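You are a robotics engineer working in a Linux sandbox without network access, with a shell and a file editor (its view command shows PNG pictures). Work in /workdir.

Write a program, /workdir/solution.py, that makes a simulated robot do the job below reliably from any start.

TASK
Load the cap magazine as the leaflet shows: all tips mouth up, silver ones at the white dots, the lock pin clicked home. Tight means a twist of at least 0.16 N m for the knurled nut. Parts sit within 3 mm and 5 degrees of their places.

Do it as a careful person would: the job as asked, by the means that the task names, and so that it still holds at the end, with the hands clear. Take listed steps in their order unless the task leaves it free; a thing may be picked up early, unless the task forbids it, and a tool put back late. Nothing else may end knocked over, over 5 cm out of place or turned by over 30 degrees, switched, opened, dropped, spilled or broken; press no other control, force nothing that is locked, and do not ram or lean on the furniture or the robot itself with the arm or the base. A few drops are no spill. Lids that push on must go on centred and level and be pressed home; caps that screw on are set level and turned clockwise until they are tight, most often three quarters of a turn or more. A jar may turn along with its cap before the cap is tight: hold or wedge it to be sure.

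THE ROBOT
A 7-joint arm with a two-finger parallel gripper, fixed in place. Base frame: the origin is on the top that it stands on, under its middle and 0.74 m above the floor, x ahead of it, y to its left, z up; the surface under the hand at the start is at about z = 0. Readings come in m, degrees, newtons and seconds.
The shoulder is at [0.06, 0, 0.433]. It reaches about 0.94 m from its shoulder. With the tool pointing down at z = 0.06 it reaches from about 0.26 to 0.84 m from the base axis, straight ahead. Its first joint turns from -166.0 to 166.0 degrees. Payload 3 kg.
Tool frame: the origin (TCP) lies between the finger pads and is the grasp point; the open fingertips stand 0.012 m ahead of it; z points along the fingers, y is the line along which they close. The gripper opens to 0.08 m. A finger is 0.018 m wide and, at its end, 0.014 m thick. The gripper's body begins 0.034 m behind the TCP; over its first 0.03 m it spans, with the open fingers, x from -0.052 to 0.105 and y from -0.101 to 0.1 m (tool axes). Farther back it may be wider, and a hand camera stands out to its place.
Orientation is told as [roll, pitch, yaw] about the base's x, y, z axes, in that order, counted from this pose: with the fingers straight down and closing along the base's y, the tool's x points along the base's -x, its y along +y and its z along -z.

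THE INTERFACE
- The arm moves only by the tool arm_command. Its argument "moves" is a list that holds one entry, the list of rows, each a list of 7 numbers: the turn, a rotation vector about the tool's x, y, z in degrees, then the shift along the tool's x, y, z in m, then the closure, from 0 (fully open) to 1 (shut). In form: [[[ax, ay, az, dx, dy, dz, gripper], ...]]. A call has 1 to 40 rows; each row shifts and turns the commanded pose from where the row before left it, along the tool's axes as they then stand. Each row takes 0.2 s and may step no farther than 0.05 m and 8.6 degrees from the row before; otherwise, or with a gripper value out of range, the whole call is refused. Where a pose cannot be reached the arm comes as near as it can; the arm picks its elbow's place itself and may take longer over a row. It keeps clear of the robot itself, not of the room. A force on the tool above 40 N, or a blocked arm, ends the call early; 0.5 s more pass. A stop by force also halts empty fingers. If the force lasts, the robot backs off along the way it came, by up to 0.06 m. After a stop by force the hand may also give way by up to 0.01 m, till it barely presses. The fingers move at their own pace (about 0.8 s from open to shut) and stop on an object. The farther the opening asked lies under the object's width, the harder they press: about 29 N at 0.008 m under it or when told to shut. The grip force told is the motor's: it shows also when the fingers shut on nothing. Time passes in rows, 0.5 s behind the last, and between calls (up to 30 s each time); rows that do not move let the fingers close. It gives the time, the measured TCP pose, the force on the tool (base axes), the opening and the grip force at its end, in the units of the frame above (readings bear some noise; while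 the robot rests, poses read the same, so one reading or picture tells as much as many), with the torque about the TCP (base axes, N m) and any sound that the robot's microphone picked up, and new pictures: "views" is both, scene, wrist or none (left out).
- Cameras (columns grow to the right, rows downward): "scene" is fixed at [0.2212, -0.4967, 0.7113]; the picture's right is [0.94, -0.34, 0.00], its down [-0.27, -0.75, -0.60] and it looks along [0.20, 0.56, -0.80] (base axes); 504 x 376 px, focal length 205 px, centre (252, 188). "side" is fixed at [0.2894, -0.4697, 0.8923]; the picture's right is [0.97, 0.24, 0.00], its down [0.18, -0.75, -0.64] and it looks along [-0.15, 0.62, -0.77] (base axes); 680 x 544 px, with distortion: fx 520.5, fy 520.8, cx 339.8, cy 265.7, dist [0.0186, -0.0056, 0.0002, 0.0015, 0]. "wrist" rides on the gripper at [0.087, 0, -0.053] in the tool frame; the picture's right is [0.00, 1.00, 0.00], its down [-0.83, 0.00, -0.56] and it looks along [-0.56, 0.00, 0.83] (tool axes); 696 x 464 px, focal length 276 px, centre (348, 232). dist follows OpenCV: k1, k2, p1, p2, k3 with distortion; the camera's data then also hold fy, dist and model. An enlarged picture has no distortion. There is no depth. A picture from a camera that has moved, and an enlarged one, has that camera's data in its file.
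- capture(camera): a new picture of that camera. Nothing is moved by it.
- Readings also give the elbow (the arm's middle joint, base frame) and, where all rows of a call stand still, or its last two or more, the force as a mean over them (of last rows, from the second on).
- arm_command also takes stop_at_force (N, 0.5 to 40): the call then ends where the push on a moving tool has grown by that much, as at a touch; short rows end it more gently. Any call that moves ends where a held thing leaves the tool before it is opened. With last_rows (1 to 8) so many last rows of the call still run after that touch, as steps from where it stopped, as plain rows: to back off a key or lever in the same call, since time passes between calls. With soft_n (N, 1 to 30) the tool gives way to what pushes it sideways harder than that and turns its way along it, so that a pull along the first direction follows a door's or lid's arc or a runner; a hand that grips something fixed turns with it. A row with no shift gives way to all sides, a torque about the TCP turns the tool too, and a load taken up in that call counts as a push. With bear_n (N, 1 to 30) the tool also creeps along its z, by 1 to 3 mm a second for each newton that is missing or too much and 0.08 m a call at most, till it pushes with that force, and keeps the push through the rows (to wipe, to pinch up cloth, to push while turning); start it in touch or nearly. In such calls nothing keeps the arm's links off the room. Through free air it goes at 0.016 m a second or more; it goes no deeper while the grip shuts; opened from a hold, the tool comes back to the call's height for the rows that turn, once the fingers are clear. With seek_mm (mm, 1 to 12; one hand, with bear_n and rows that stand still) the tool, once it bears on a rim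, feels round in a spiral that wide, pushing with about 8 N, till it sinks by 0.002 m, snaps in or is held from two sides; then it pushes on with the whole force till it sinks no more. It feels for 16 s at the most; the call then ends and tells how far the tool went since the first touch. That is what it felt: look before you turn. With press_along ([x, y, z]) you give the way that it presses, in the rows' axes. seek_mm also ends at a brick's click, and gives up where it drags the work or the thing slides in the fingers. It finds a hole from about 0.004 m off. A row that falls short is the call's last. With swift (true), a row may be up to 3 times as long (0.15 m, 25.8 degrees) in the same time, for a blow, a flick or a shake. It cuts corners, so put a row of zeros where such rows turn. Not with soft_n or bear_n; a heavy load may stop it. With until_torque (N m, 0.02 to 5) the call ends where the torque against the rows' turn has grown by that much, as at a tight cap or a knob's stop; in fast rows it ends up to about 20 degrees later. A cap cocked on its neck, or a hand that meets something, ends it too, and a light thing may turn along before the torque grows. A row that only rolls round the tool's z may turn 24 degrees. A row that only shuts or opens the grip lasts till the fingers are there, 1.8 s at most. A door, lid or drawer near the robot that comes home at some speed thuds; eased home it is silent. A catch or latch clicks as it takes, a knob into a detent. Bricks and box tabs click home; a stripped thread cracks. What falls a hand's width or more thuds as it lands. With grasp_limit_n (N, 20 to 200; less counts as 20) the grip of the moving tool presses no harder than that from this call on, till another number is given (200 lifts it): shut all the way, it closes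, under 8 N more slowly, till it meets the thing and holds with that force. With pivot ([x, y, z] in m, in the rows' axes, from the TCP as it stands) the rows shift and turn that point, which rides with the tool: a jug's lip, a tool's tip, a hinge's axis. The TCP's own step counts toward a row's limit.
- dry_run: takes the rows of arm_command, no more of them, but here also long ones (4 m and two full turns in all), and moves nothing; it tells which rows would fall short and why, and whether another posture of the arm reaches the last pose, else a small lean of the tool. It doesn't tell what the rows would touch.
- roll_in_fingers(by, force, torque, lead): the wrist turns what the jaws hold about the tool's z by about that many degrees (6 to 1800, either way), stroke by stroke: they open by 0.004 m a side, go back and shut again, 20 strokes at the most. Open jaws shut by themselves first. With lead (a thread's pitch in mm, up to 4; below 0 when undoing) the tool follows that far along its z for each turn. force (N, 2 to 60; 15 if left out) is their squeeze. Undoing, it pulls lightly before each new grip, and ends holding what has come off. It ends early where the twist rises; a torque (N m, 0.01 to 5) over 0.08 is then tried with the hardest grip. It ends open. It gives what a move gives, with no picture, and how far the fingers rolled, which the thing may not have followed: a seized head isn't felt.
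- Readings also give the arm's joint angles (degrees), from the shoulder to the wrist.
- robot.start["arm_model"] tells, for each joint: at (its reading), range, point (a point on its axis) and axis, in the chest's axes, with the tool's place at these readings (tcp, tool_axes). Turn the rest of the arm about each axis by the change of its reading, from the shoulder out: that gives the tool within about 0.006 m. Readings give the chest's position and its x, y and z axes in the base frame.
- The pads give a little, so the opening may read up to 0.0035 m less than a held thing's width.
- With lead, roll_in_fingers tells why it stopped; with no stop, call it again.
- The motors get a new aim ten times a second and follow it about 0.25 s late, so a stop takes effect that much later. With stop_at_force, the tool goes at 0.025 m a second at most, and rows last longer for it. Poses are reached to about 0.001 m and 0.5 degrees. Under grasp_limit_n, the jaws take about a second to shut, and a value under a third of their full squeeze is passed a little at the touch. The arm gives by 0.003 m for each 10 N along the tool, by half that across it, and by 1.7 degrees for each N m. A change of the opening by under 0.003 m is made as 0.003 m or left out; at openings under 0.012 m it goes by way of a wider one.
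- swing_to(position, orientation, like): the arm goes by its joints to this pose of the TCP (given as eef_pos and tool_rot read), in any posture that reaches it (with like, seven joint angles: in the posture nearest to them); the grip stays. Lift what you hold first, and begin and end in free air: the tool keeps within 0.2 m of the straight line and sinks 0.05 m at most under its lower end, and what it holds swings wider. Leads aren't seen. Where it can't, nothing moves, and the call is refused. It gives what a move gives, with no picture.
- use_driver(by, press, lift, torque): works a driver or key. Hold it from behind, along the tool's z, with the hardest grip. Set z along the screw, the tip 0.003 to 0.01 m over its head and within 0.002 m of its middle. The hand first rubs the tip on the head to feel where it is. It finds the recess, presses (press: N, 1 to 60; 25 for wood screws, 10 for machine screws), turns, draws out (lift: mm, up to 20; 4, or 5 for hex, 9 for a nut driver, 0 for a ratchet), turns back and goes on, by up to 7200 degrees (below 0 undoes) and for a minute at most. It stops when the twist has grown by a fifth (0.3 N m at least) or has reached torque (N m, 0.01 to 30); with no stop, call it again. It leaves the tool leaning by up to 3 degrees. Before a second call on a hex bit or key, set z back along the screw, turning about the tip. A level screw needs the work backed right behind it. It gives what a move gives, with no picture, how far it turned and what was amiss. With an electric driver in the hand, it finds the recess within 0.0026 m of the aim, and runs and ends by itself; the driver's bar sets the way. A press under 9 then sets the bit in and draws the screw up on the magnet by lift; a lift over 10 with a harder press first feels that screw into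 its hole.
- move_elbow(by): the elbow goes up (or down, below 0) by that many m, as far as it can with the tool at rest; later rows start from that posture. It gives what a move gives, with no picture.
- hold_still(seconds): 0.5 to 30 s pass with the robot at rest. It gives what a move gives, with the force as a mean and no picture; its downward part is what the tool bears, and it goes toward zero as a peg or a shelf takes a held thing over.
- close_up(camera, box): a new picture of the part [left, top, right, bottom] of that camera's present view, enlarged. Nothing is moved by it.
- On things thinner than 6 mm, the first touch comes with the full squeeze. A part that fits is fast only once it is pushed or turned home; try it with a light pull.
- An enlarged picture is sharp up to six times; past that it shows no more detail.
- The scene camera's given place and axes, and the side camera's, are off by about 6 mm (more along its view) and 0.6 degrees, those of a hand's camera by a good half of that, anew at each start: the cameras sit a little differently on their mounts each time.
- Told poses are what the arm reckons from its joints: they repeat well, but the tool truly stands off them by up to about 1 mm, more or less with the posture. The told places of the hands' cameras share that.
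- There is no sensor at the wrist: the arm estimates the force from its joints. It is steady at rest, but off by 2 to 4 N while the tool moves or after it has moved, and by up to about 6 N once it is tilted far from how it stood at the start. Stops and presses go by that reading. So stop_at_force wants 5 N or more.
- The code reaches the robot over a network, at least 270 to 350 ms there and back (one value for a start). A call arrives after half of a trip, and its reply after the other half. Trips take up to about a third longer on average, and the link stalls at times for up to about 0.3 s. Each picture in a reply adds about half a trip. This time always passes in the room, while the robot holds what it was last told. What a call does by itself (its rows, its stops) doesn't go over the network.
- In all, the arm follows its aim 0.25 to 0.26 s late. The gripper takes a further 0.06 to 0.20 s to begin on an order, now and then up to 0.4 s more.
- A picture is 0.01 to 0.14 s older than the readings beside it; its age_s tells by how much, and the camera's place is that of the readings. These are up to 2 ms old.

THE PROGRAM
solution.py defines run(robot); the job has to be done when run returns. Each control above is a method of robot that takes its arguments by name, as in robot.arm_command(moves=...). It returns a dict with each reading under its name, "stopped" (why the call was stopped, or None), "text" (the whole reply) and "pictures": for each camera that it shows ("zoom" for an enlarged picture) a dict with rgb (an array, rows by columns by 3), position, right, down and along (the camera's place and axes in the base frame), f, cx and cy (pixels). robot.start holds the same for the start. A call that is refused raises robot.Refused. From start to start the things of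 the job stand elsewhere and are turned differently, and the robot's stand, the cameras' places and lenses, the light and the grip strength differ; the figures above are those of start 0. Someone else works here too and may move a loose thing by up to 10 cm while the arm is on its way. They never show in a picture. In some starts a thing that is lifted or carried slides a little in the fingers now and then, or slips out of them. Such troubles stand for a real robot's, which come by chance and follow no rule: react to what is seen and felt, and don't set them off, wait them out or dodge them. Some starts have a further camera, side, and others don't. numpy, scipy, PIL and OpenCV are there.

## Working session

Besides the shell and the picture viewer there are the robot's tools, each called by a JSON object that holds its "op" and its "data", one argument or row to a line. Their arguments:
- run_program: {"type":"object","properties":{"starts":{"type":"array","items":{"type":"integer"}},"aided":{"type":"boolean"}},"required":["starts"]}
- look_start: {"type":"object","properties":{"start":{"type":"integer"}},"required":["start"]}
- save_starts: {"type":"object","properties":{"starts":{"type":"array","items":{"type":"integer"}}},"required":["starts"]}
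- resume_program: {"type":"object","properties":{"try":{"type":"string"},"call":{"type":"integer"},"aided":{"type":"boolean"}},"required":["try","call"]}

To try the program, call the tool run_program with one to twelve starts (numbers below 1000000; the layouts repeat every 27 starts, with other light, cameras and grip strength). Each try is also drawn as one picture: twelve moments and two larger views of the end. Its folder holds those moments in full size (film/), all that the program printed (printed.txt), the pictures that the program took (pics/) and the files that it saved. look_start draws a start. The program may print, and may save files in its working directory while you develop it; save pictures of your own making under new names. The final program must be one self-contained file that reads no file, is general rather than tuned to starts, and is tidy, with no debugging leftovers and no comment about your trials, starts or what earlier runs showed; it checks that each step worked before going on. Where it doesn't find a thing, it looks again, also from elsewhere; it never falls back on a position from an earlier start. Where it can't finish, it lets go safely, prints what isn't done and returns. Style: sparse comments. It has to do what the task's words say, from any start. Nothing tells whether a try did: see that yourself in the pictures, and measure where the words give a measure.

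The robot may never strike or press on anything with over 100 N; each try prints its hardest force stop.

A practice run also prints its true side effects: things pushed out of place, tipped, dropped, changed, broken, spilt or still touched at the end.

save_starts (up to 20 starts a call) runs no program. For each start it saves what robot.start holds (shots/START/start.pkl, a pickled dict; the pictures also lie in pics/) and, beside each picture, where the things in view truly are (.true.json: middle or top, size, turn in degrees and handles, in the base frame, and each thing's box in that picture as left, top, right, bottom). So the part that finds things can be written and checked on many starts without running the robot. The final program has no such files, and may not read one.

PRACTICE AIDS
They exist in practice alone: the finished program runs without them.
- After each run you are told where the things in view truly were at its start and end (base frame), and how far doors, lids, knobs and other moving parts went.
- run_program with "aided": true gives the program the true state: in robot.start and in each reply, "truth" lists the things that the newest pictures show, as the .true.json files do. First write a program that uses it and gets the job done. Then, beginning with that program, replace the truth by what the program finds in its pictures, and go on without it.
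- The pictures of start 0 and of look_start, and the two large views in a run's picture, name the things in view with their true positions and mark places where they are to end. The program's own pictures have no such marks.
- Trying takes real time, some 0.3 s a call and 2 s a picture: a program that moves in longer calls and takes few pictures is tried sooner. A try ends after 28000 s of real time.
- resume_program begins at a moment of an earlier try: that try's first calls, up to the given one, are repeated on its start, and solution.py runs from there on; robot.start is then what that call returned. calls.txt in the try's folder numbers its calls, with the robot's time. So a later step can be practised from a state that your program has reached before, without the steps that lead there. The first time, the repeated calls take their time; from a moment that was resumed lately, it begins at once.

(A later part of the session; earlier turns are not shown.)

```bash
cd /workdir && grep -v "fit\[\|identify\|->" runs/065_start159/log.txt | head -32 | cut -c1-200; grep -n "TROUBLE in install\|^install" runs/065_start159/log.txt | cut -c1-120 | tail -22; cat tmp/v2.py | head -20
```

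```text
take_stock[1] t267.7 real52
inspect[2] t269.0 real52
seated[5] t275.2 real54 wheel[275.5, 399.7, 26.0]
seated[6] t275.2 real54 silver tip[289.9, 354.9, 26.0]
seated[7] t275.2 real55 silver tip[313.6, 427.2, 26.0]
seated[8] t275.2 real55 silver tip[290.2, 444.3, 26.0]
seated[9] t275.2 real55 silver tip[228.5, 399.8, 26.0]
seated[10] t275.2 real56 copper tip[313.4, 371.9, 26.0]
seated[11] t275.2 real56 copper tip[322.5, 399.5, 26.0]
seated[12] t275.2 real57 copper tip[261.1, 444.4, 26.0]
seated[13] t275.2 real57 copper tip[237.6, 427.4, 26.0]
seated[14] t275.2 real58 copper tip[237.4, 372.2, 26.0]
seated[15] t275.2 real58 copper tip[260.8, 355.0, 26.0]
survey[16] real58
scan[18] t284.6 real59
scan[43] t306.3 real77
scan[62] t322.4 real90
shed_wheel[81] t322.4 real101
  [84] t344.4 [500.8, -50.1, 118.4] F [0.0, -0.3, -2.0] gap 0.0 stopped in row 23: FORCE; 
scan[88] t358.1 real106
  missing [] loose 30 offset [-3.09 -1.22  2.82 -0.24  0.31 -0.06] at [86.8, 0.0, -53.4]
study[91] t358.1 real107 nut [383.7, 549.5, 11.0] 0.025
locate[102] t375.3 real111  nut [383.7, 549.5, 11.0] 0.025
study[102] t375.3 real113 copper tip [463.0, 609.9, 13.0] 0.025
locate[113] t394.2 real117  copper tip [463.0, 609.9, 13.0] 0.025
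study[113] t394.2 real120 copper tip [213.3, 786.1, 13.0] 0.025
locate[122] t408.6 real123  copper tip [213.3, 786.1, 13.0] 0.025
study[122] t408.6 real125 copper tip [59.2, 596.8, 13.0] 0.025
locate[131] t423.4 real129  copper tip [59.2, 596.8, 13.0] 0.025
study[131] t423.4 real131 copper tip [59.5, 732.8, 13.0] 0.025
locate[140] t437.9 real135  copper tip [59.5, 732.8, 13.0] 0.025
study[140] t437.9 real137 copper tip [144.9, 746.2, 13.0] 0.025
405:install[245] t616.9 real203 wheel[275.5, 399.7, 26.0]
422:install[283] t675.8 real223 silver tip[289.7, 354.9, 26.0]
439:install[322] t728.1 real239 silver tip[313.7, 427.0, 26.0]
456:install[361] t781.7 real255 silver tip[290.1, 444.3, 26.0]
473:install[403] t843.8 real274 silver tip[228.5, 399.7, 26.0]
490:install[440] t898.1 real290 copper tip[313.5, 372.0, 26.0]
541:install[490] t962.7 real313 copper tip[322.5, 399.6, 26.0]
548:  TROUBLE in install[508]: the copper tip slipped out of the fingers
690:install[561] t1050.5 real350 copper tip[322.5, 399.6, 26.0]
707:install[595] t1101.0 real367 copper tip[261.0, 444.4, 26.0]
724:install[624] t1143.7 real382 copper tip[237.5, 427.3, 26.0]
731:  TROUBLE in install[643]: the copper tip slipped out of the fingers
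855:install[694] t1232.4 real415 copper tip[238.2, 428.3, 26.0]
872:install[725] t1280.3 real429 copper tip[236.7, 373.1, 26.0]
889:install[765] t1336.7 real445 copper tip[259.8, 355.4, 26.0]
900:  TROUBLE in install[804]: the copper tip needs another grip
901:install[804] t1402.8 real476 copper tip[259.8, 355.4, 26.0]
918:install[844] t1464.0 real495 cover[275.5, 399.7, 51.0]
956:  TROUBLE in install[861]: a tip leans in its pocket
957:install[861] t1474.9 real502 silver tip[228.5, 401.2, 26.0]
974:install[898] t1531.3 real519 cover[275.5, 399.7, 51.0]
exec(open('/workdir/dev/lib.py').read())
S=shots(sys.argv[1]); ns=[int(x) for x in sys.argv[3:]]
ims=[]
for n in ns:
    n=min(S,key=lambda k:abs(k-n-0.1)); p=pic_of(S[n]); im=bgr(p); cv2.putText(im,str(n),(5,25),0,0.9,(0,255,255),2); ims.append(cv2.resize(im,(522,348),interpolation=cv2.INTER_AREA))
    for t in (p.truth or []):
        if any(w in t['name'] for w in sys.argv[2].split(',')): print(n,t['name'],t['centre'],t['yaw'],t['tilt'],t['foot_top_z'])
while len(ims)%min(3,len(ims)): ims.append(0*ims[0])
c=min(3,len(ims))
cv2.imwrite('/workdir/tmp/o.png',np.vstack([np.hstack(ims[i:i+c]) for i in range(0,len(ims),c)]))
```

```bash
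cd /workdir && python3 tmp/v2.py 065_start159 wheel 63 89 90
```

```text
63 pocket wheel [0.26, 0.082, 0.328] 82.0 74 [0.246, 0.409]
89 pocket wheel [0.511, -0.08, 0.013] 105.0 0 [0.0, 0.025]
90 pocket wheel [0.511, -0.08, 0.013] 105.0 0 [0.0, 0.025]
```

View /workdir/tmp/o.png

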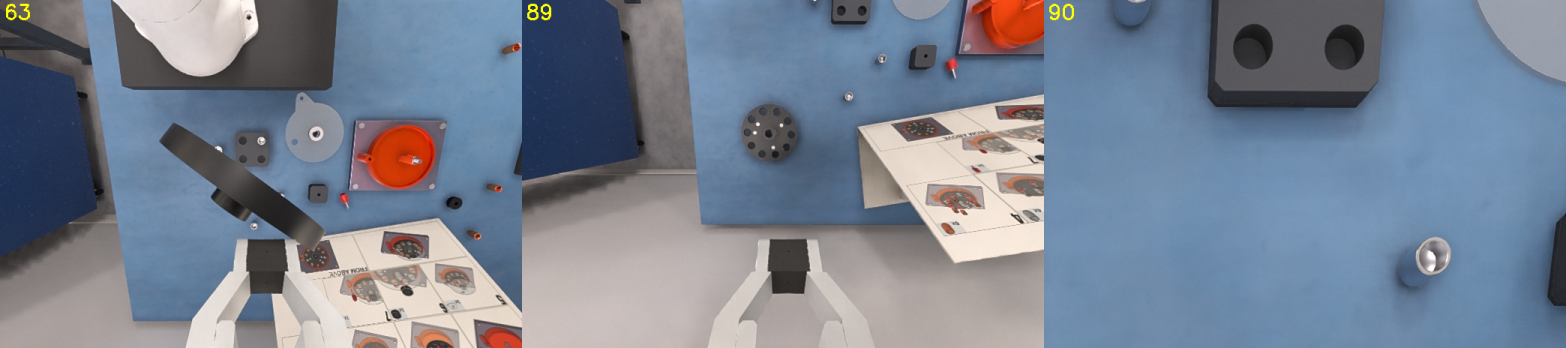

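```bash
cd /workdir && cat src/*.py > solution.py && python3 dev/unused.py && grep -c "pickle\|truth\|open(" solution.py
```

```text
unused def run
2018 lines; longest 143
0
```

{"op": "run_program", "data": {
  "starts": [168,169,170,171,172,173,174,175,176,177,178,179],
  "aided": false
}}

```text
start 168: the program ran to its end; ended at 1169 s after 715 calls; force stops 0; side effects: none; picture: runs/066_start168/film.png
truly, at the start (base frame, m): pocket wheel middle [0.036, 0.325, 0.013], turned -84.0 degrees; copper tip middle [0.046, 0.509, 0.012], turned -120.0 degrees; copper tip middle [0.086, 0.57, 0.012], turned -16.0 degrees; copper tip middle [0.198, 0.526, 0.012], turned 131.0 degrees; copper tip middle [0.225, 0.706, 0.012], turned 174.0 degrees; copper tip middle [0.373, 0.591, 0.016], turned -74.0 degrees; copper tip middle [0.426, 0.615, 0.012], turned 105.0 degrees; silver tip middle [0.162, -0.079, 0.016], turned -87.0 degrees; silver tip middle [0.373, 0.008, 0.012], turned 119.0 degrees; silver tip middle [0.2, -0.036, 0.016], turned -87.0 degrees; drum cover middle [0.235, 0.105, 0.009], turned -162.0 degrees; knurled nut middle [0.423, 0.24, 0.008], turned 167.0 degrees; lock pin middle [0.385, 0.187, 0.008], turned -129.0 degrees; leaflet middle [0.579, 0.325, 0.133], turned -87.0 degrees; pin block middle [0.36, 0.13, 0.011], turned -90.0 degrees
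truly, at the end (base frame, m): pocket wheel middle [0.275, 0.3, 0.039], turned -90.0 degrees; copper tip middle [0.322, 0.301, 0.038], turned -71.0 degrees; copper tip middle [0.259, 0.345, 0.038], turned -166.0 degrees; copper tip middle [0.313, 0.273, 0.038], turned 80.0 degrees; copper tip middle [0.26, 0.256, 0.038], turned 53.0 degrees; copper tip middle [0.237, 0.327, 0.038], turned -4.0 degrees; copper tip middle [0.237, 0.272, 0.038], turned 95.0 degrees; silver tip middle [0.289, 0.345, 0.038], turned 36.0 degrees; silver tip middle [0.228, 0.299, 0.038], turned 54.0 degrees; silver tip middle [0.29, 0.256, 0.038], turned -160.0 degrees; silver tip middle [0.312, 0.328, 0.038], turned -37.0 degrees; drum cover middle [0.275, 0.286, 0.06], turned -90.0 degrees; knurled nut middle [0.275, 0.3, 0.077], turned -166.0 degrees; lock pin middle [0.275, 0.22, 0.054], turned -15.0 degrees; pin block middle [0.36, 0.13, 0.011], turned -90.0 degrees; leaflet middle [0.579, 0.325, 0.133], turned -87.0 degrees
Trying again: the arm does not reach that pose.
Trying again: the arm does not reach that pose.
Trying again: the arm does not reach that pose.
Trying again: the pin needs another grip.

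start 169: the program ran to its end; ended at 3967 s after 2279 calls; force stops 0; side effects: none; picture: runs/066_start169/film.png
truly, at the start (base frame, m): pocket wheel middle [0.411, 0.338, 0.013], turned -165.0 degrees; copper tip middle [0.656, 0.192, 0.016], turned -170.0 degrees; copper tip middle [0.795, 0.288, 0.012], turned -114.0 degrees; copper tip middle [0.663, 0.152, 0.016], turned -170.0 degrees; copper tip middle [0.844, 0.296, 0.012], turned -55.0 degrees; copper tip middle [0.583, 0.217, 0.012], turned -160.0 degrees; copper tip middle [0.779, 0.188, 0.012], turned -30.0 degrees; silver tip middle [0.291, -0.207, 0.012], turned -57.0 degrees; silver tip middle [0.24, -0.099, 0.016], turned -135.0 degrees; silver tip middle [0.244, -0.291, 0.012], turned -110.0 degrees; silver tip middle [0.386, -0.213, 0.012], turned -82.0 degrees; drum cover middle [0.313, -0.022, 0.009], turned 155.0 degrees; knurled nut middle [0.616, 0.358, 0.008], turned -14.0 degrees; lock pin middle [0.494, -0.121, 0.008], turned 12.0 degrees; leaflet middle [0.67, -0.188, 0.133], turned -134.0 degrees; pin block middle [0.417, -0.092, 0.011], turned -135.0 degrees
truly, at the end (base frame, m): pocket wheel middle [0.477, 0.088, 0.039], turned -135.0 degrees; copper tip middle [0.499, 0.13, 0.038], turned -118.0 degrees; copper tip middle [0.448, 0.092, 0.047], turned -66.0 degrees; copper tip middle [0.511, 0.055, 0.038], turned 88.0 degrees; copper tip middle [0.431, 0.095, 0.038], turned -51.0 degrees; copper tip middle [0.485, 0.042, 0.038], turned -24.0 degrees; copper tip middle [0.47, 0.135, 0.038], turned 46.0 degrees; silver tip middle [0.519, 0.11, 0.038], turned 56.0 degrees; silver tip middle [0.444, 0.122, 0.038], turned -175.0 degrees; silver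 tip middle [0.524, 0.081, 0.038], turned -97.0 degrees; silver tip middle [0.456, 0.046, 0.038], turned -42.0 degrees; drum cover middle [0.313, -0.022, 0.009], turned 155.0 degrees; knurled nut middle [0.616, 0.358, 0.008], turned -14.0 degrees; lock pin middle [0.494, -0.121, 0.008], turned 12.0 degrees; coated tip block middle [0.24, -0.127, 0.008], turned -135.0 degrees; pin block middle [0.417, -0.092, 0.011], turned -135.0 degrees
Trying again: the arm was stopped on its way (the held thing left the tool; the commanded pose is now the measured one).
Trying again: a part slipped out of the fingers.
Trying again: no copper tip can be taken.
Trying again: no copper tip can be taken.
Trying again: no copper tip can be taken.
Trying again: no copper tip can be taken.
Trying again: the copper tip was not gripped well.
Trying again: the copper tip was not gripped well.
Trying again: the copper tip was not gripped well.
Trying again: no copper tip can be taken.
Stopped: no copper tip can be taken. Still to be fitted: copper tip, cover, nut, pin. The nut is not tightened.

start 170: the program ran to its end; ended at 1283 s after 713 calls; force stops 0; side effects: none; picture: runs/066_start170/film.png
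truly, at the start (base frame, m): pocket wheel middle [0.116, 0.371, 0.013], turned -36.0 degrees; copper tip middle [0.09, 0.506, 0.012], turned 175.0 degrees; copper tip middle [0.17, 0.491, 0.012], turned -105.0 degrees; copper tip middle [0.274, 0.496, 0.016], turned -93.0 degrees; copper tip middle [0.138, 0.622, 0.012], turned -138.0 degrees; copper tip middle [0.314, 0.494, 0.016], turned -93.0 degrees; copper tip middle [0.316, 0.534, 0.016], turned -93.0 degrees; silver tip middle [0.276, -0.176, 0.012], turned -86.0 degrees; silver tip middle [0.376, -0.182, 0.012], turned 31.0 degrees; silver tip middle [0.372, -0.087, 0.012], turned -79.0 degrees; drum cover middle [0.218, 0.008, 0.009], turned -159.0 degrees; knurled nut middle [0.395, 0.515, 0.008], turned 53.0 degrees; lock pin middle [0.408, 0.12, 0.008], turned -126.0 degrees; copper tip block middle [0.275, 0.516, 0.008], turned -93.0 degrees
truly, at the end (base frame, m): pocket wheel middle [0.275, 0.2, 0.039], turned -91.0 degrees; copper tip middle [0.237, 0.173, 0.038], turned -175.0 degrees; copper tip middle [0.261, 0.245, 0.038], turned 55.0 degrees; copper tip middle [0.323, 0.2, 0.038], turned 177.0 degrees; copper tip middle [0.261, 0.156, 0.038], turned -47.0 degrees; copper tip middle [0.313, 0.172, 0.038], turned 39.0 degrees; copper tip middle [0.237, 0.229, 0.038], turned 35.0 degrees; silver tip middle [0.29, 0.245, 0.038], turned -67.0 degrees; silver tip middle [0.228, 0.2, 0.038], turned -42.0 degrees; silver tip middle [0.29, 0.155, 0.038], turned -160.0 degrees; silver tip middle [0.314, 0.228, 0.038], turned -20.0 degrees; drum cover middle [0.275, 0.186, 0.06], turned -89.0 degrees; knurled nut middle [0.275, 0.2, 0.077], turned -60.0 degrees; lock pin middle [0.275, 0.12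, 0.056], turned -7.0 degrees; pin block middle [0.36, 0.03, 0.011], turned -90.0 degrees; leaflet middle [0.565, 0.129, 0.133], turned -95.0 degrees
Trying again: the pin needs another grip.

start 171: the program ran to its end; ended at 1786 s after 1213 calls; force stops 0; side effects: none; picture: runs/066_start171/film.png
truly, at the start (base frame, m): pocket wheel middle [0.391, 0.517, 0.013], turned -91.0 degrees; copper tip middle [0.071, 0.503, 0.012], turned -36.0 degrees; copper tip middle [0.286, 0.753, 0.012], turned -56.0 degrees; copper tip middle [0.252, 0.607, 0.016], turned -88.0 degrees; copper tip middle [0.175, 0.723, 0.012], turned -18.0 degrees; copper tip middle [0.292, 0.608, 0.016], turned -88.0 degrees; copper tip middle [0.236, 0.502, 0.012], turned 101.0 degrees; silver tip middle [0.37, 0.041, 0.012], turned -4.0 degrees; silver tip middle [0.19, -0.006, 0.016], turned -111.0 degrees; silver tip middle [0.251, -0.111, 0.012], turned 154.0 degrees; silver tip middle [0.309, -0.046, 0.012], turned 52.0 degrees; drum cover middle [0.237, 0.105, 0.009], turned -160.0 degrees; knurled nut middle [0.098, 0.582, 0.008], turned -39.0 degrees; lock pin middle [0.428, 0.066, 0.008], turned -27.0 degrees; pin block middle [0.36, 0.13, 0.011], turned -90.0 degrees; leaflet middle [0.59, 0.256, 0.133], turned -90.0 degrees
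truly, at the end (base frame, m): pocket wheel middle [0.275, 0.3, 0.039], turned -89.0 degrees; copper tip middle [0.313, 0.272, 0.038], turned -105.0 degrees; copper tip middle [0.237, 0.272, 0.038], turned -48.0 degrees; copper tip middle [0.237, 0.327, 0.038], turned -135.0 degrees; copper tip middle [0.261, 0.344, 0.038], turned -140.0 degrees; copper tip middle [0.323, 0.3, 0.038], turned -58.0 degrees; copper tip middle [0.262, 0.255, 0.038], turned 25.0 degrees; silver tip middle [0.29, 0.255, 0.038], turned 56.0 degrees; silver tip middle [0.228, 0.3, 0.038], turned 71.0 degrees; silver tip middle [0.29, 0.345, 0.038], turned 55.0 degrees; silver tip middle [0.314, 0.328, 0.038], turned 172.0 degrees; drum cover middle [0.275, 0.286, 0.06], turned -90.0 degrees; knurled nut middle [0.275, 0.3, 0.077], turned -70.0 degrees; lock pin middle [0.275, 0.22, 0.054], turned 2.0 degrees; pin block middle [0.36, 0.13, 0.011], turned -90.0 degrees; leaflet middle [0.59, 0.256, 0.133], turned -90.0 degrees
Trying again: the wheel is no longer where it was.
Trying again: the arm was stopped on its way (the held thing left the tool; the commanded pose is now the measured one).
Trying again: the copper tip slipped out of the fingers.
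Trying again: the copper tip is no longer where it was.
Trying again: the copper tip is not seen in its place.
Trying again: a tip leans in its pocket.
Trying again: the copper tip was not gripped well.
Trying again: a tip leans in its pocket.
Trying again: the copper tip was not gripped well.
Trying again: a tip leans in its pocket.
Trying again: a tip leans in its pocket.
Trying again: the pin needs another grip.

start 172: the program ran to its end; ended at 1286 s after 768 calls; force stops 0; side effects: none; picture: runs/066_start172/film.png
truly, at the start (base frame, m): pocket wheel middle [0.561, 0.282, 0.013], turned -46.0 degrees; copper tip middle [0.569, 0.48, 0.012], turned 84.0 degrees; copper tip middle [0.709, 0.501, 0.012], turned -173.0 degrees; copper tip middle [0.707, 0.305, 0.016], turned -159.0 degrees; copper tip middle [0.699, 0.457, 0.012], turned -40.0 degrees; copper tip middle [0.721, 0.267, 0.016], turned -159.0 degrees; copper tip middle [0.787, 0.238, 0.012], turned -102.0 degrees; silver tip middle [0.154, -0.218, 0.012], turned -47.0 degrees; silver tip middle [0.179, -0.082, 0.016], turned -135.0 degrees; silver tip middle [0.319, -0.128, 0.012], turned 3.0 degrees; silver tip middle [0.282, -0.178, 0.012], turned -43.0 degrees; drum cover middle [0.276, -0.005, 0.009], turned 136.0 degrees; knurled nut middle [0.702, 0.128, 0.008], turned -119.0 degrees; lock pin middle [0.55, -0.115, 0.008], turned 68.0 degrees; pin block middle [0.417, -0.092, 0.011], turned -135.0 degrees; leaflet middle [0.704, -0.152, 0.133], turned -133.0 degrees
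truly, at the end (base frame, m): pocket wheel middle [0.477, 0.089, 0.039], turned -135.0 degrees; copper tip middle [0.511, 0.055, 0.038], turned 133.0 degrees; copper tip middle [0.435, 0.068, 0.038], turned 87.0 degrees; copper tip middle [0.499, 0.13, 0.038], turned -120.0 degrees; copper tip middle [0.431, 0.096, 0.038], turned -59.0 degrees; copper tip middle [0.484, 0.042, 0.038], turned -168.0 degrees; copper tip middle [0.47, 0.136, 0.038], turned -34.0 degrees; silver tip middle [0.519, 0.11, 0.038], turned -101.0 degrees; silver tip middle [0.444, 0.122, 0.038], turned -34.0 degrees; silver tip middle [0.456, 0.047, 0.038], turned 145.0 degrees; silver tip middle [0.524, 0.081, 0.038], turned -34.0 degrees; drum cover middle [0.467, 0.079, 0.06], turned -135.0 degrees; knurled nut middle [0.477, 0.089, 0.077], turned -113.0 degrees; lock pin middle [0.421, 0.032, 0.054], turned -52.0 degrees; pin block middle [0.417, -0.092, 0.011], turned -135.0 degrees; leaflet middle [0.704, -0.152, 0.133], turned -133.0 degrees
Trying again: the nut is no longer where it was.
Trying again: the pin needs another grip.

start 173: the program ran to its end; ended at 1814 s after 992 calls; force stops 0; side effects: none; picture: runs/066_start173/film.png
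truly, at the start (base frame, m): pocket wheel middle [0.853, 0.266, 0.013], turned -139.0 degrees; copper tip middle [0.775, 0.444, 0.012], turned 35.0 degrees; copper tip middle [0.583, 0.513, 0.012], turned 67.0 degrees; copper tip middle [0.679, 0.353, 0.016], turned -129.0 degrees; copper tip middle [0.704, 0.384, 0.016], turned -129.0 degrees; copper tip middle [0.71, 0.328, 0.016], turned -129.0 degrees; copper tip middle [0.735, 0.359, 0.016], turned -129.0 degrees; silver tip middle [0.179, 0.06, 0.012], turned 94.0 degrees; silver tip middle [0.31, -0.06, 0.016], turned -135.0 degrees; silver tip middle [0.369, -0.147, 0.012], turned 37.0 degrees; silver tip middle [0.338, -0.088, 0.016], turned -135.0 degrees; drum cover middle [0.36, 0.067, 0.009], turned 154.0 degrees; knurled nut middle [0.454, 0.235, 0.008], turned -126.0 degrees; lock pin middle [0.427, -0.052, 0.008], turned 8.0 degrees; pin block middle [0.488, -0.021, 0.011], turned -135.0 degrees; leaflet middle [0.701, -0.071, 0.133], turned -135.0 degrees
truly, at the end (base frame, m): pocket wheel middle [0.548, 0.16, 0.039], turned -134.0 degrees; copper tip middle [0.507, 0.137, 0.038], turned 116.0 degrees; copper tip middle [0.568, 0.202, 0.038], turned 107.0 degrees; copper tip middle [0.557, 0.114, 0.038], turned 3.0 degrees; copper tip middle [0.539, 0.206, 0.038], turned -51.0 degrees; copper tip middle [0.582, 0.127, 0.038], turned 90.0 degrees; copper tip middle [0.501, 0.166, 0.038], turned -130.0 degrees; silver tip middle [0.514, 0.192, 0.038], turned -107.0 degrees; silver tip middle [0.589, 0.182, 0.038], turned -65.0 degrees; silver tip middle [0.528, 0.117, 0.038], turned 97.0 degrees; silver tip middle [0.594, 0.153, 0.038], turned -115.0 degrees; drum cover middle [0.538,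 0.149, 0.06], turned -135.0 degrees; knurled nut middle [0.548, 0.159, 0.077], turned -141.0 degrees; lock pin middle [0.491, 0.103, 0.054], turned -55.0 degrees; pin block middle [0.488, -0.021, 0.011], turned -135.0 degrees; leaflet middle [0.701, -0.071, 0.133], turned -135.0 degrees
Trying again: the silver tip is no longer where it was.
Trying again: the silver tip is no longer where it was.

start 174: the program ran to its end; ended at 1657 s after 1018 calls; force stops 0; side effects: none; picture: runs/066_start174/film.png
truly, at the start (base frame, m): pocket wheel middle [0.063, 0.444, 0.013], turned 157.0 degrees; copper tip middle [0.022, 0.551, 0.012], turned 9.0 degrees; copper tip middle [0.097, 0.561, 0.012], turned -118.0 degrees; copper tip middle [0.181, 0.545, 0.012], turned -180.0 degrees; copper tip middle [0.26, 0.64, 0.016], turned -90.0 degrees; copper tip middle [0.3, 0.6, 0.016], turned -90.0 degrees; copper tip middle [0.393, 0.67, 0.012], turned 133.0 degrees; silver tip middle [0.18, -0.022, 0.012], turned 56.0 degrees; silver tip middle [0.24, 0.0, 0.016], turned -90.0 degrees; silver tip middle [0.339, -0.136, 0.012], turned -37.0 degrees; silver tip middle [0.349, 0.083, 0.012], turned 31.0 degrees; drum cover middle [0.223, 0.113, 0.009], turned -161.0 degrees; knurled nut middle [0.236, 0.723, 0.008], turned 55.0 degrees; lock pin middle [0.422, 0.121, 0.008], turned -157.0 degrees; leaflet middle [0.487, 0.403, 0.133], turned -83.0 degrees; pin block middle [0.36, 0.13, 0.011], turned -90.0 degrees
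truly, at the end (base frame, m): pocket wheel middle [0.275, 0.3, 0.039], turned -91.0 degrees; copper tip middle [0.322, 0.3, 0.038], turned 59.0 degrees; copper tip middle [0.261, 0.345, 0.038], turned -44.0 degrees; copper tip middle [0.312, 0.272, 0.038], turned 131.0 degrees; copper tip middle [0.236, 0.273, 0.038], turned -80.0 degrees; copper tip middle [0.238, 0.328, 0.038], turned -169.0 degrees; copper tip middle [0.259, 0.256, 0.038], turned 145.0 degrees; silver tip middle [0.29, 0.345, 0.038], turned 176.0 degrees; silver tip middle [0.313, 0.327, 0.038], turned 112.0 degrees; silver tip middle [0.228, 0.301, 0.038], turned 174.0 degrees; silver tip middle [0.289, 0.255, 0.038], turned 32.0 degrees; drum cover middle [0.275, 0.286, 0.06], turned -89.0 degrees; knurled nut middle [0.275, 0.3, 0.077], turned 23.0 degrees; lock pin middle [0.275, 0.22, 0.055], turned 6.0 degrees; pin block middle [0.36, 0.13, 0.011], turned -90.0 degrees; leaflet middle [0.487, 0.403, 0.133], turned -83.0 degrees
Trying again: the arm was stopped on its way (the held thing left the tool; the commanded pose is now the measured one).
Trying again: the silver tip slipped out of the fingers.
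Trying again: the silver tip is no longer where it was.
Trying again: the silver tip slipped out of the fingers.
Trying again: the arm was stopped on its way (the held thing left the tool; the commanded pose is now the measured one).
Trying again: the pin needs another grip.

start 175: the program ran to its end; ended at 1340 s after 779 calls; force stops 0; side effects: none; picture: runs/066_start175/film.png
truly, at the start (base frame, m): pocket wheel middle [0.254, 0.361, 0.013], turned -5.0 degrees; copper tip middle [0.032, 0.316, 0.012], turned -32.0 degrees; copper tip middle [0.212, 0.534, 0.012], turned -63.0 degrees; copper tip middle [0.306, 0.477, 0.016], turned -105.0 degrees; copper tip middle [0.238, 0.6, 0.012], turned -40.0 degrees; copper tip middle [0.345, 0.466, 0.016], turned -105.0 degrees; copper tip middle [0.355, 0.505, 0.016], turned -105.0 degrees; silver tip middle [0.24, -0.1, 0.016], turned -90.0 degrees; silver tip middle [0.187, -0.212, 0.012], turned 74.0 degrees; silver tip middle [0.423, -0.027, 0.012], turned 28.0 degrees; drum cover middle [0.229, 0.014, 0.009], turned -166.0 degrees; knurled nut middle [0.388, 0.174, 0.008], turned 91.0 degrees; lock pin middle [0.376, -0.075, 0.008], turned 174.0 degrees; copper tip block middle [0.311, 0.496, 0.008], turned -105.0 degrees
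truly, at the end (base frame, m): pocket wheel middle [0.275, 0.2, 0.039], turned -90.0 degrees; copper tip middle [0.237, 0.172, 0.038], turned -180.0 degrees; copper tip middle [0.237, 0.227, 0.038], turned 137.0 degrees; copper tip middle [0.322, 0.199, 0.038], turned -15.0 degrees; copper tip middle [0.261, 0.155, 0.038], turned -18.0 degrees; copper tip middle [0.313, 0.171, 0.038], turned 45.0 degrees; copper tip middle [0.261, 0.245, 0.038], turned -29.0 degrees; silver tip middle [0.228, 0.2, 0.038], turned 90.0 degrees; silver tip middle [0.314, 0.227, 0.038], turned -55.0 degrees; silver tip middle [0.29, 0.244, 0.038], turned -155.0 degrees; silver tip middle [0.289, 0.154, 0.038], turned -153.0 degrees; drum cover middle [0.275, 0.186, 0.06], turned -89.0 degrees; knurled nut middle [0.275, 0.2, 0.077], turned -171.0 degrees; lock pin middle [0.275, 0.12, 0.054], turned -10.0 degrees; pin block middle [0.36, 0.03, 0.011], turned -90.0 degrees; coated tip block middle [0.26, -0.12, 0.008], turned -90.0 degrees
Trying again: the copper tip slipped out of the fingers.
Trying again: the copper tip needs another grip.

start 176: the program ran to its end; ended at 1472 s after 921 calls; force stops 0; side effects: none; picture: runs/066_start176/film.png
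truly, at the start (base frame, m): pocket wheel middle [0.625, 0.207, 0.013], turned 41.0 degrees; copper tip middle [0.525, 0.365, 0.012], turned 36.0 degrees; copper tip middle [0.602, 0.387, 0.012], turned -79.0 degrees; copper tip middle [0.679, 0.311, 0.016], turned -135.0 degrees; copper tip middle [0.752, 0.422, 0.012], turned 93.0 degrees; copper tip middle [0.707, 0.283, 0.016], turned -135.0 degrees; copper tip middle [0.757, 0.329, 0.012], turned 155.0 degrees; silver tip middle [0.352, -0.117, 0.012], turned 64.0 degrees; silver tip middle [0.248, -0.11, 0.016], turned -142.0 degrees; silver tip middle [0.16, -0.213, 0.012], turned -56.0 degrees; silver tip middle [0.241, -0.166, 0.016], turned -25.0 degrees; drum cover middle [0.275, 0.048, 0.009], turned 124.0 degrees; knurled nut middle [0.473, 0.338, 0.008], turned 139.0 degrees; lock pin middle [0.456, -0.064, 0.008], turned -133.0 degrees; leaflet middle [0.634, -0.121, 0.133], turned -132.0 degrees; pin block middle [0.417, -0.092, 0.011], turned -135.0 degrees
truly, at the end (base frame, m): pocket wheel middle [0.477, 0.089, 0.039], turned -137.0 degrees; copper tip middle [0.434, 0.069, 0.038], turned 180.0 degrees; copper tip middle [0.431, 0.097, 0.038], turned 83.0 degrees; copper tip middle [0.484, 0.042, 0.038], turned -166.0 degrees; copper tip middle [0.471, 0.136, 0.038], turned -78.0 degrees; copper tip middle [0.509, 0.055, 0.038], turned -75.0 degrees; copper tip middle [0.499, 0.13, 0.038], turned -146.0 degrees; silver tip middle [0.455, 0.047, 0.038], turned 123.0 degrees; silver tip middle [0.519, 0.11, 0.038], turned -101.0 degrees; silver tip middle [0.445, 0.123, 0.038], turned -47.0 degrees; silver tip middle [0.523, 0.081, 0.038], turned -55.0 degrees; drum cover middle [0.467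, 0.079, 0.06], turned -135.0 degrees; knurled nut middle [0.477, 0.089, 0.077], turned 99.0 degrees; lock pin middle [0.421, 0.032, 0.054], turned 77.0 degrees; pin block middle [0.417, -0.092, 0.011], turned -135.0 degrees; leaflet middle [0.634, -0.121, 0.133], turned -132.0 degrees
Trying again: the arm was stopped on its way (the held thing left the tool; the commanded pose is now the measured one).
Trying again: the arm was stopped on its way (the held thing left the tool; the commanded pose is now the measured one).
Trying again: the copper tip is not seen in its place.
Trying again: a tip leans in its pocket.
Trying again: the pin needs another grip.

start 177: the program ran to its end; ended at 1284 s after 730 calls; force stops 0; side effects: none; picture: runs/066_start177/film.png
truly, at the start (base frame, m): pocket wheel middle [0.095, 0.411, 0.013], turned 143.0 degrees; copper tip middle [0.28, 0.632, 0.012], turned -103.0 degrees; copper tip middle [0.26, 0.569, 0.012], turned -18.0 degrees; copper tip middle [0.346, 0.642, 0.016], turned -80.0 degrees; copper tip middle [0.339, 0.681, 0.016], turned -80.0 degrees; copper tip middle [0.382, 0.552, 0.012], turned -176.0 degrees; copper tip middle [0.381, 0.745, 0.008], turned -169.0 degrees; silver tip middle [0.373, 0.01, 0.012], turned 69.0 degrees; silver tip middle [0.187, -0.024, 0.016], turned -102.0 degrees; silver tip middle [0.393, -0.076, 0.012], turned 44.0 degrees; silver tip middle [0.428, 0.068, 0.012], turned -101.0 degrees; drum cover middle [0.237, 0.105, 0.009], turned -160.0 degrees; knurled nut middle [0.453, 0.14, 0.008], turned -49.0 degrees; lock pin middle [0.38, 0.062, 0.008], turned 144.0 degrees
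truly, at the end (base frame, m): pocket wheel middle [0.275, 0.3, 0.039], turned -89.0 degrees; copper tip middle [0.237, 0.272, 0.038], turned 148.0 degrees; copper tip middle [0.313, 0.273, 0.038], turned -88.0 degrees; copper tip middle [0.26, 0.345, 0.038], turned -40.0 degrees; copper tip middle [0.236, 0.328, 0.038], turned 0.0 degrees; copper tip middle [0.322, 0.301, 0.038], turned -115.0 degrees; copper tip middle [0.26, 0.255, 0.038], turned -107.0 degrees; silver tip middle [0.288, 0.345, 0.038], turned -162.0 degrees; silver tip middle [0.228, 0.299, 0.038], turned 69.0 degrees; silver tip middle [0.312, 0.328, 0.038], turned 93.0 degrees; silver tip middle [0.29, 0.256, 0.038], turned 1.0 degrees; drum cover middle [0.275, 0.286, 0.06], turned -90.0 degrees; knurled nut middle [0.275, 0.3, 0.077], turned -9.0 degrees; lock pin middle [0.275, 0.22, 0.055], turned -10.0 degrees; pin block middle [0.36, 0.13, 0.011], turned -90.0 degrees; coated tip block middle [0.202, -0.048, 0.008], turned -102.0 degrees
Trying again: the copper tip needs another grip.

start 178: the program ran to its end; ended at 1440 s after 893 calls; force stops 0; side effects: none; picture: runs/066_start178/film.png
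truly, at the start (base frame, m): pocket wheel middle [0.164, 0.525, 0.013], turned 55.0 degrees; copper tip middle [0.319, 0.507, 0.016], turned -104.0 degrees; copper tip middle [0.14, 0.699, 0.012], turned -146.0 degrees; copper tip middle [0.358, 0.497, 0.016], turned -104.0 degrees; copper tip middle [0.368, 0.536, 0.016], turned -104.0 degrees; copper tip middle [0.408, 0.598, 0.012], turned -125.0 degrees; copper tip middle [0.293, 0.671, 0.012], turned -55.0 degrees; silver tip middle [0.183, -0.085, 0.012], turned -118.0 degrees; silver tip middle [0.167, -0.011, 0.012], turned 89.0 degrees; silver tip middle [0.381, -0.071, 0.012], turned 147.0 degrees; silver tip middle [0.28, 0.0, 0.016], turned -90.0 degrees; drum cover middle [0.237, 0.105, 0.009], turned -160.0 degrees; knurled nut middle [0.439, 0.084, 0.008], turned 150.0 degrees; lock pin middle [0.417, 0.281, 0.008], turned 160.0 degrees; pin block middle [0.36, 0.13, 0.011], turned -90.0 degrees; copper tip block middle [0.363, 0.517, 0.008], turned -104.0 degrees
truly, at the end (base frame, m): pocket wheel middle [0.275, 0.3, 0.039], turned -90.0 degrees; copper tip middle [0.322, 0.3, 0.038], turned 176.0 degrees; copper tip middle [0.26, 0.255, 0.038], turned 123.0 degrees; copper tip middle [0.313, 0.272, 0.038], turned 45.0 degrees; copper tip middle [0.261, 0.345, 0.038], turned -64.0 degrees; copper tip middle [0.236, 0.327, 0.038], turned -146.0 degrees; copper tip middle [0.237, 0.272, 0.038], turned -56.0 degrees; silver tip middle [0.29, 0.345, 0.038], turned 2.0 degrees; silver tip middle [0.228, 0.3, 0.038], turned -118.0 degrees; silver tip middle [0.29, 0.255, 0.038], turned -54.0 degrees; silver tip middle [0.313, 0.328, 0.038], turned -170.0 degrees; drum cover middle [0.275, 0.286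, 0.06], turned -90.0 degrees; knurled nut middle [0.275, 0.3, 0.077], turned -165.0 degrees; lock pin middle [0.275, 0.22, 0.054], turned -9.0 degrees; pin block middle [0.36, 0.13, 0.011], turned -90.0 degrees; coated tip block middle [0.3, -0.02, 0.008], turned -90.0 degrees
Trying again: the silver tip has to be found again.
Trying again: no silver tip can be taken.
Trying again: the arm does not reach that pose.
Trying again: the copper tip was not gripped well.
Trying again: the cover has shifted.

start 179: the program ran to its end; ended at 1205 s after 746 calls; force stops 0; side effects: none; picture: runs/066_start179/film.png
truly, at the start (base frame, m): pocket wheel middle [0.391, 0.286, 0.013], turned 140.0 degrees; copper tip middle [0.557, 0.417, 0.012], turned 51.0 degrees; copper tip middle [0.767, 0.4, 0.012], turned 129.0 degrees; copper tip middle [0.679, 0.311, 0.016], turned -135.0 degrees; copper tip middle [0.561, 0.366, 0.012], turned 126.0 degrees; copper tip middle [0.713, 0.142, 0.012], turned -178.0 degrees; copper tip middle [0.759, 0.324, 0.012], turned 70.0 degrees; silver tip middle [0.22, -0.245, 0.012], turned -28.0 degrees; silver tip middle [0.194, -0.059, 0.016], turned -139.0 degrees; silver tip middle [0.307, -0.18, 0.012], turned -46.0 degrees; silver tip middle [0.22, -0.089, 0.016], turned -139.0 degrees; drum cover middle [0.317, -0.02, 0.009], turned 152.0 degrees; knurled nut middle [0.598, 0.288, 0.008], turned 43.0 degrees; lock pin middle [0.481, -0.044, 0.008], turned -89.0 degrees; leaflet middle [0.616, -0.188, 0.133], turned -144.0 degrees; pin block middle [0.417, -0.092, 0.011], turned -135.0 degrees
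truly, at the end (base frame, m): pocket wheel middle [0.478, 0.088, 0.039], turned -135.0 degrees; copper tip middle [0.499, 0.13, 0.038], turned 60.0 degrees; copper tip middle [0.435, 0.067, 0.038], turned -171.0 degrees; copper tip middle [0.471, 0.135, 0.038], turned -66.0 degrees; copper tip middle [0.511, 0.055, 0.038], turned 6.0 degrees; copper tip middle [0.485, 0.042, 0.038], turned -28.0 degrees; copper tip middle [0.431, 0.096, 0.038], turned 71.0 degrees; silver tip middle [0.524, 0.081, 0.038], turned 3.0 degrees; silver tip middle [0.444, 0.121, 0.038], turned -49.0 degrees; silver tip middle [0.456, 0.046, 0.038], turned -46.0 degrees; silver tip middle [0.519, 0.109, 0.038], turned 113.0 degrees; drum cover middle [0.468, 0.078, 0.06], turned -135.0 degrees; knurled nut middle [0.477, 0.089, 0.077], turned 27.0 degrees; lock pin middle [0.421, 0.032, 0.054], turned -73.0 degrees; pin block middle [0.417, -0.092, 0.011], turned -135.0 degrees; leaflet middle [0.616, -0.188, 0.133], turned -144.0 degrees
Trying again: the pin needs another grip.
```

```bash
cd /workdir && cat src/*.py | diff - solution.py && echo same && wc -l solution.py && ls && cat dev/check.py && cat dev/seen.py
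```

```text
same
2017 solution.py
dev
pics
runs
shots
solution.py
src
src_ctx10
src_ctx8
src_ctx9
start0
tmp
x.sh
import sys,glob,json,cv2,numpy as np,re
run=sys.argv[1]; tiles=[]; pins=[]
for d in sorted(glob.glob(f'runs/{run}_start*')):
    calls=[l.split() for l in open(d+'/calls.txt')]
    pics=sorted(glob.glob(d+'/pics/*.png'),key=lambda f:int(re.search(r'/(\d+)_',f[len(d):])[1]))
    pics=[p for p in pics if 'zoom' in p or 'wrist' in p]
    shots=[c for c in calls if c[-1] in ('capture','close_up')]
    pics=pics[len(pics)-len(shots):]
    roll=[int(c[0]) for c in calls if c[-1]=='roll_in_fingers'][0]
    J=[json.load(open(p[:-3]+'json')) for p in pics]
    J=[j.get('camera',j) for j in J]
    z=np.array([j['position'][2] for j in J]); f=np.array([j['f'] for j in J]); n=np.array([int(s[0]) for s in shots])
    over=[i for i in range(len(pics)-10) if n[i]<roll and 0.2<z[i]<0.27 and np.ptp(z[i:i+11])<0.001 and f[i]<f[i+1]]
    k=over[-1]
    while abs(z[k-1]-z[k])<0.001: k-=1
    im=cv2.imread(pics[k]); im=cv2.resize(im[:,116:580],(340,340),interpolation=cv2.INTER_AREA)
    cv2.putText(im,d.split('start')[1],(5,25),0,0.8,(0,255,255),2); tiles.append(im)
    caps=[int(c[0]) for c in calls if c[-1]=='capture']; groups=[c for a,c in zip(caps,caps[1:]) if c-a>45 and c>90]
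    print(d[5:],'re-surveys at calls',groups)
    for g in groups:
        k=int(np.searchsorted(n,g))-1
        while abs(z[k-1]-z[k])<0.001: k-=1
        row=[]
        for i in (k-2,k-1):
            im=cv2.resize(cv2.imread(pics[i]),(270,180),interpolation=cv2.INTER_AREA); cv2.putText(im,f"{d.split('start')[1]}:{n[i]}",(5,20),0,0.6,(0,255,255),2); row.append(im)
        pins.append(np.hstack(row))
        print('    ',n[k-1],' '.join(c[-1][:5] for c in calls[n[k-1]:n[k]]))
while len(tiles)%4: tiles.append(0*tiles[0])
cv2.imwrite('tmp/o.png',np.vstack([np.hstack(tiles[i:i+4]) for i in range(0,len(tiles),4)]))
while len(pins)%3: pins.append(0*pins[0])
cv2.imwrite('tmp/p.png',np.vstack([np.hstack(pins[i:i+3]) for i in range(0,len(pins),3)]))
# python3 dev/seen.py RUN n n ... -> tmp/o.png, pictures of a clean run by call number
import sys,glob,re,cv2,numpy as np,json
d=glob.glob('runs/'+sys.argv[1])[0]
calls=[l.split() for l in open(d+'/calls.txt')]
pics=sorted(glob.glob(d+'/pics/*.png'),key=lambda f:int(re.search(r'/(\d+)_',f[len(d):])[1]))
pics=[p for p in pics if 'zoom' in p or 'wrist' in p]
shots=[c for c in calls if c[-1] in ('capture','close_up')]
P={int(s[0]):p for s,p in zip(shots,pics[len(pics)-len(shots):])}
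T=[]
for n in map(int,sys.argv[2:]):
    im=cv2.resize(cv2.imread(P[n]),(464,309),interpolation=cv2.INTER_AREA); cv2.putText(im,str(n),(5,20),0,0.6,(0,255,255),2); T.append(im)
    j=json.load(open(P[n][:-3]+'json')); print(n,j['position'],j['along'])
while len(T)%3: T.append(0*T[0])
cv2.imwrite('tmp/o.png',np.vstack([np.hstack(T[i:i+3]) for i in range(0,len(T),3)]))
```

```bash
cd /workdir && python3 dev/check.py 066 && ls -la tmp/o.png tmp/p.png
```

```text
066_start168 re-surveys at calls []Traceback (most recent call last):
  File "/workdir/dev/check.py", line 9, in <module>
    roll=[int(c[0]) for c in calls if c[-1]=='roll_in_fingers'][0]
         ~~~~~~~~~~~~~~~~~~~~~~~~~~~~~~~~~~~~~~~~~~~~~~~~~~~~~~^^^
IndexError: list index out of range
```

```bash
cd /workdir && python3 - <<'E'
import re
s=open('dev/check.py').read()
s=s.replace("roll=[int(c[0]) for c in calls if c[-1]=='roll_in_fingers'][0]","roll=([int(c[0]) for c in calls if c[-1]=='roll_in_fingers']+[10**6])[0]")
open('dev/check.py','w').write(s)
E
python3 dev/check.py 066; ls runs/066_start169; cat runs/066_start169/printed.txt
```

```text
066_start168 re-surveys at calls []
066_start169 re-surveys at calls [156, 443, 750, 1004, 1256, 1511, 1616, 1705, 2039]
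     138 swing hold_ swing hold_ close
     419 arm_c hold_ arm_c arm_c arm_c hold_ arm_c hold_ swing hold_ close
     730 arm_c hold_ arm_c swing swing hold_ close
     987 hold_ swing hold_ close
     1239 hold_ swing hold_ close
     1474 swing swing hold_ close
     1585 arm_c hold_ arm_c hold_ arm_c hold_ arm_c arm_c arm_c hold_ arm_c arm_c hold_ arm_c swing swing hold_ close
     1675 arm_c hold_ arm_c hold_ arm_c arm_c hold_ arm_c arm_c hold_ arm_c swing swing swing swing hold_ close
     1994 swing hold_ close
066_start170 re-surveys at calls []
066_start171 re-surveys at calls [352, 459, 531, 726, 790, 857]
     334 swing hold_ swing hold_ close
     434 arm_c hold_ arm_c arm_c hold_ arm_c arm_c hold_ hold_ swing hold_ close
     512 arm_c hold_ arm_c swing hold_ close
     705 arm_c hold_ arm_c swing swing hold_ close
     761 arm_c hold_ arm_c hold_ arm_c hold_ arm_c arm_c arm_c arm_c hold_ arm_c swing hold_ close
     827 arm_c hold_ arm_c hold_ arm_c hold_ arm_c arm_c arm_c arm_c hold_ arm_c swing swing hold_ close
066_start172 re-surveys at calls [554]
     544 arm_c hold_ arm_c swing hold_ close
066_start173 re-surveys at calls [159]
     140 arm_c hold_ arm_c swing hold_ close
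066_start174 re-surveys at calls [123, 301, 428, 583]
     104 swing hold_ swing swing hold_ close
     270 arm_c hold_ arm_c hold_ arm_c hold_ arm_c arm_c arm_c hold_ arm_c arm_c hold_ hold_ swing swing hold_ close
     402 swing swing swing dry_r arm_c arm_c hold_ arm_c hold_ swing swing hold_ close
     565 swing hold_ swing hold_ close
066_start175 re-surveys at calls [439]
     413 arm_c hold_ arm_c arm_c hold_ arm_c arm_c hold_ hold_ swing swing hold_ close
066_start176 re-surveys at calls [269, 346, 625]
     251 swing hold_ swing hold_ close
     328 swing hold_ swing hold_ close
     602 arm_c hold_ arm_c swing swing swing swing hold_ close
066_start177 re-surveys at calls []
066_start178 re-surveys at calls [268, 544]
     237 arm_c hold_ arm_c hold_ arm_c hold_ arm_c arm_c arm_c arm_c arm_c arm_c hold_ arm_c swing swing hold_ close
     514 arm_c hold_ arm_c hold_ arm_c hold_ arm_c arm_c hold_ arm_c arm_c hold_ arm_c swing swing hold_ close
066_start179 re-surveys at calls []
calls.txt
film
film.png
pics
printed.txt
solution.py
Trying again: the arm was stopped on its way (the held thing left the tool; the commanded pose is now the measured one).
Trying again: a part slipped out of the fingers.
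Trying again: no copper tip can be taken.
Trying again: no copper tip can be taken.
Trying again: no copper tip can be taken.
Trying again: no copper tip can be taken.
Trying again: the copper tip was not gripped well.
Trying again: the copper tip was not gripped well.
Trying again: the copper tip was not gripped well.
Trying again: no copper tip can be taken.
Stopped: no copper tip can be taken. Still to be fitted: copper tip, cover, nut, pin. The nut is not tightened.
```

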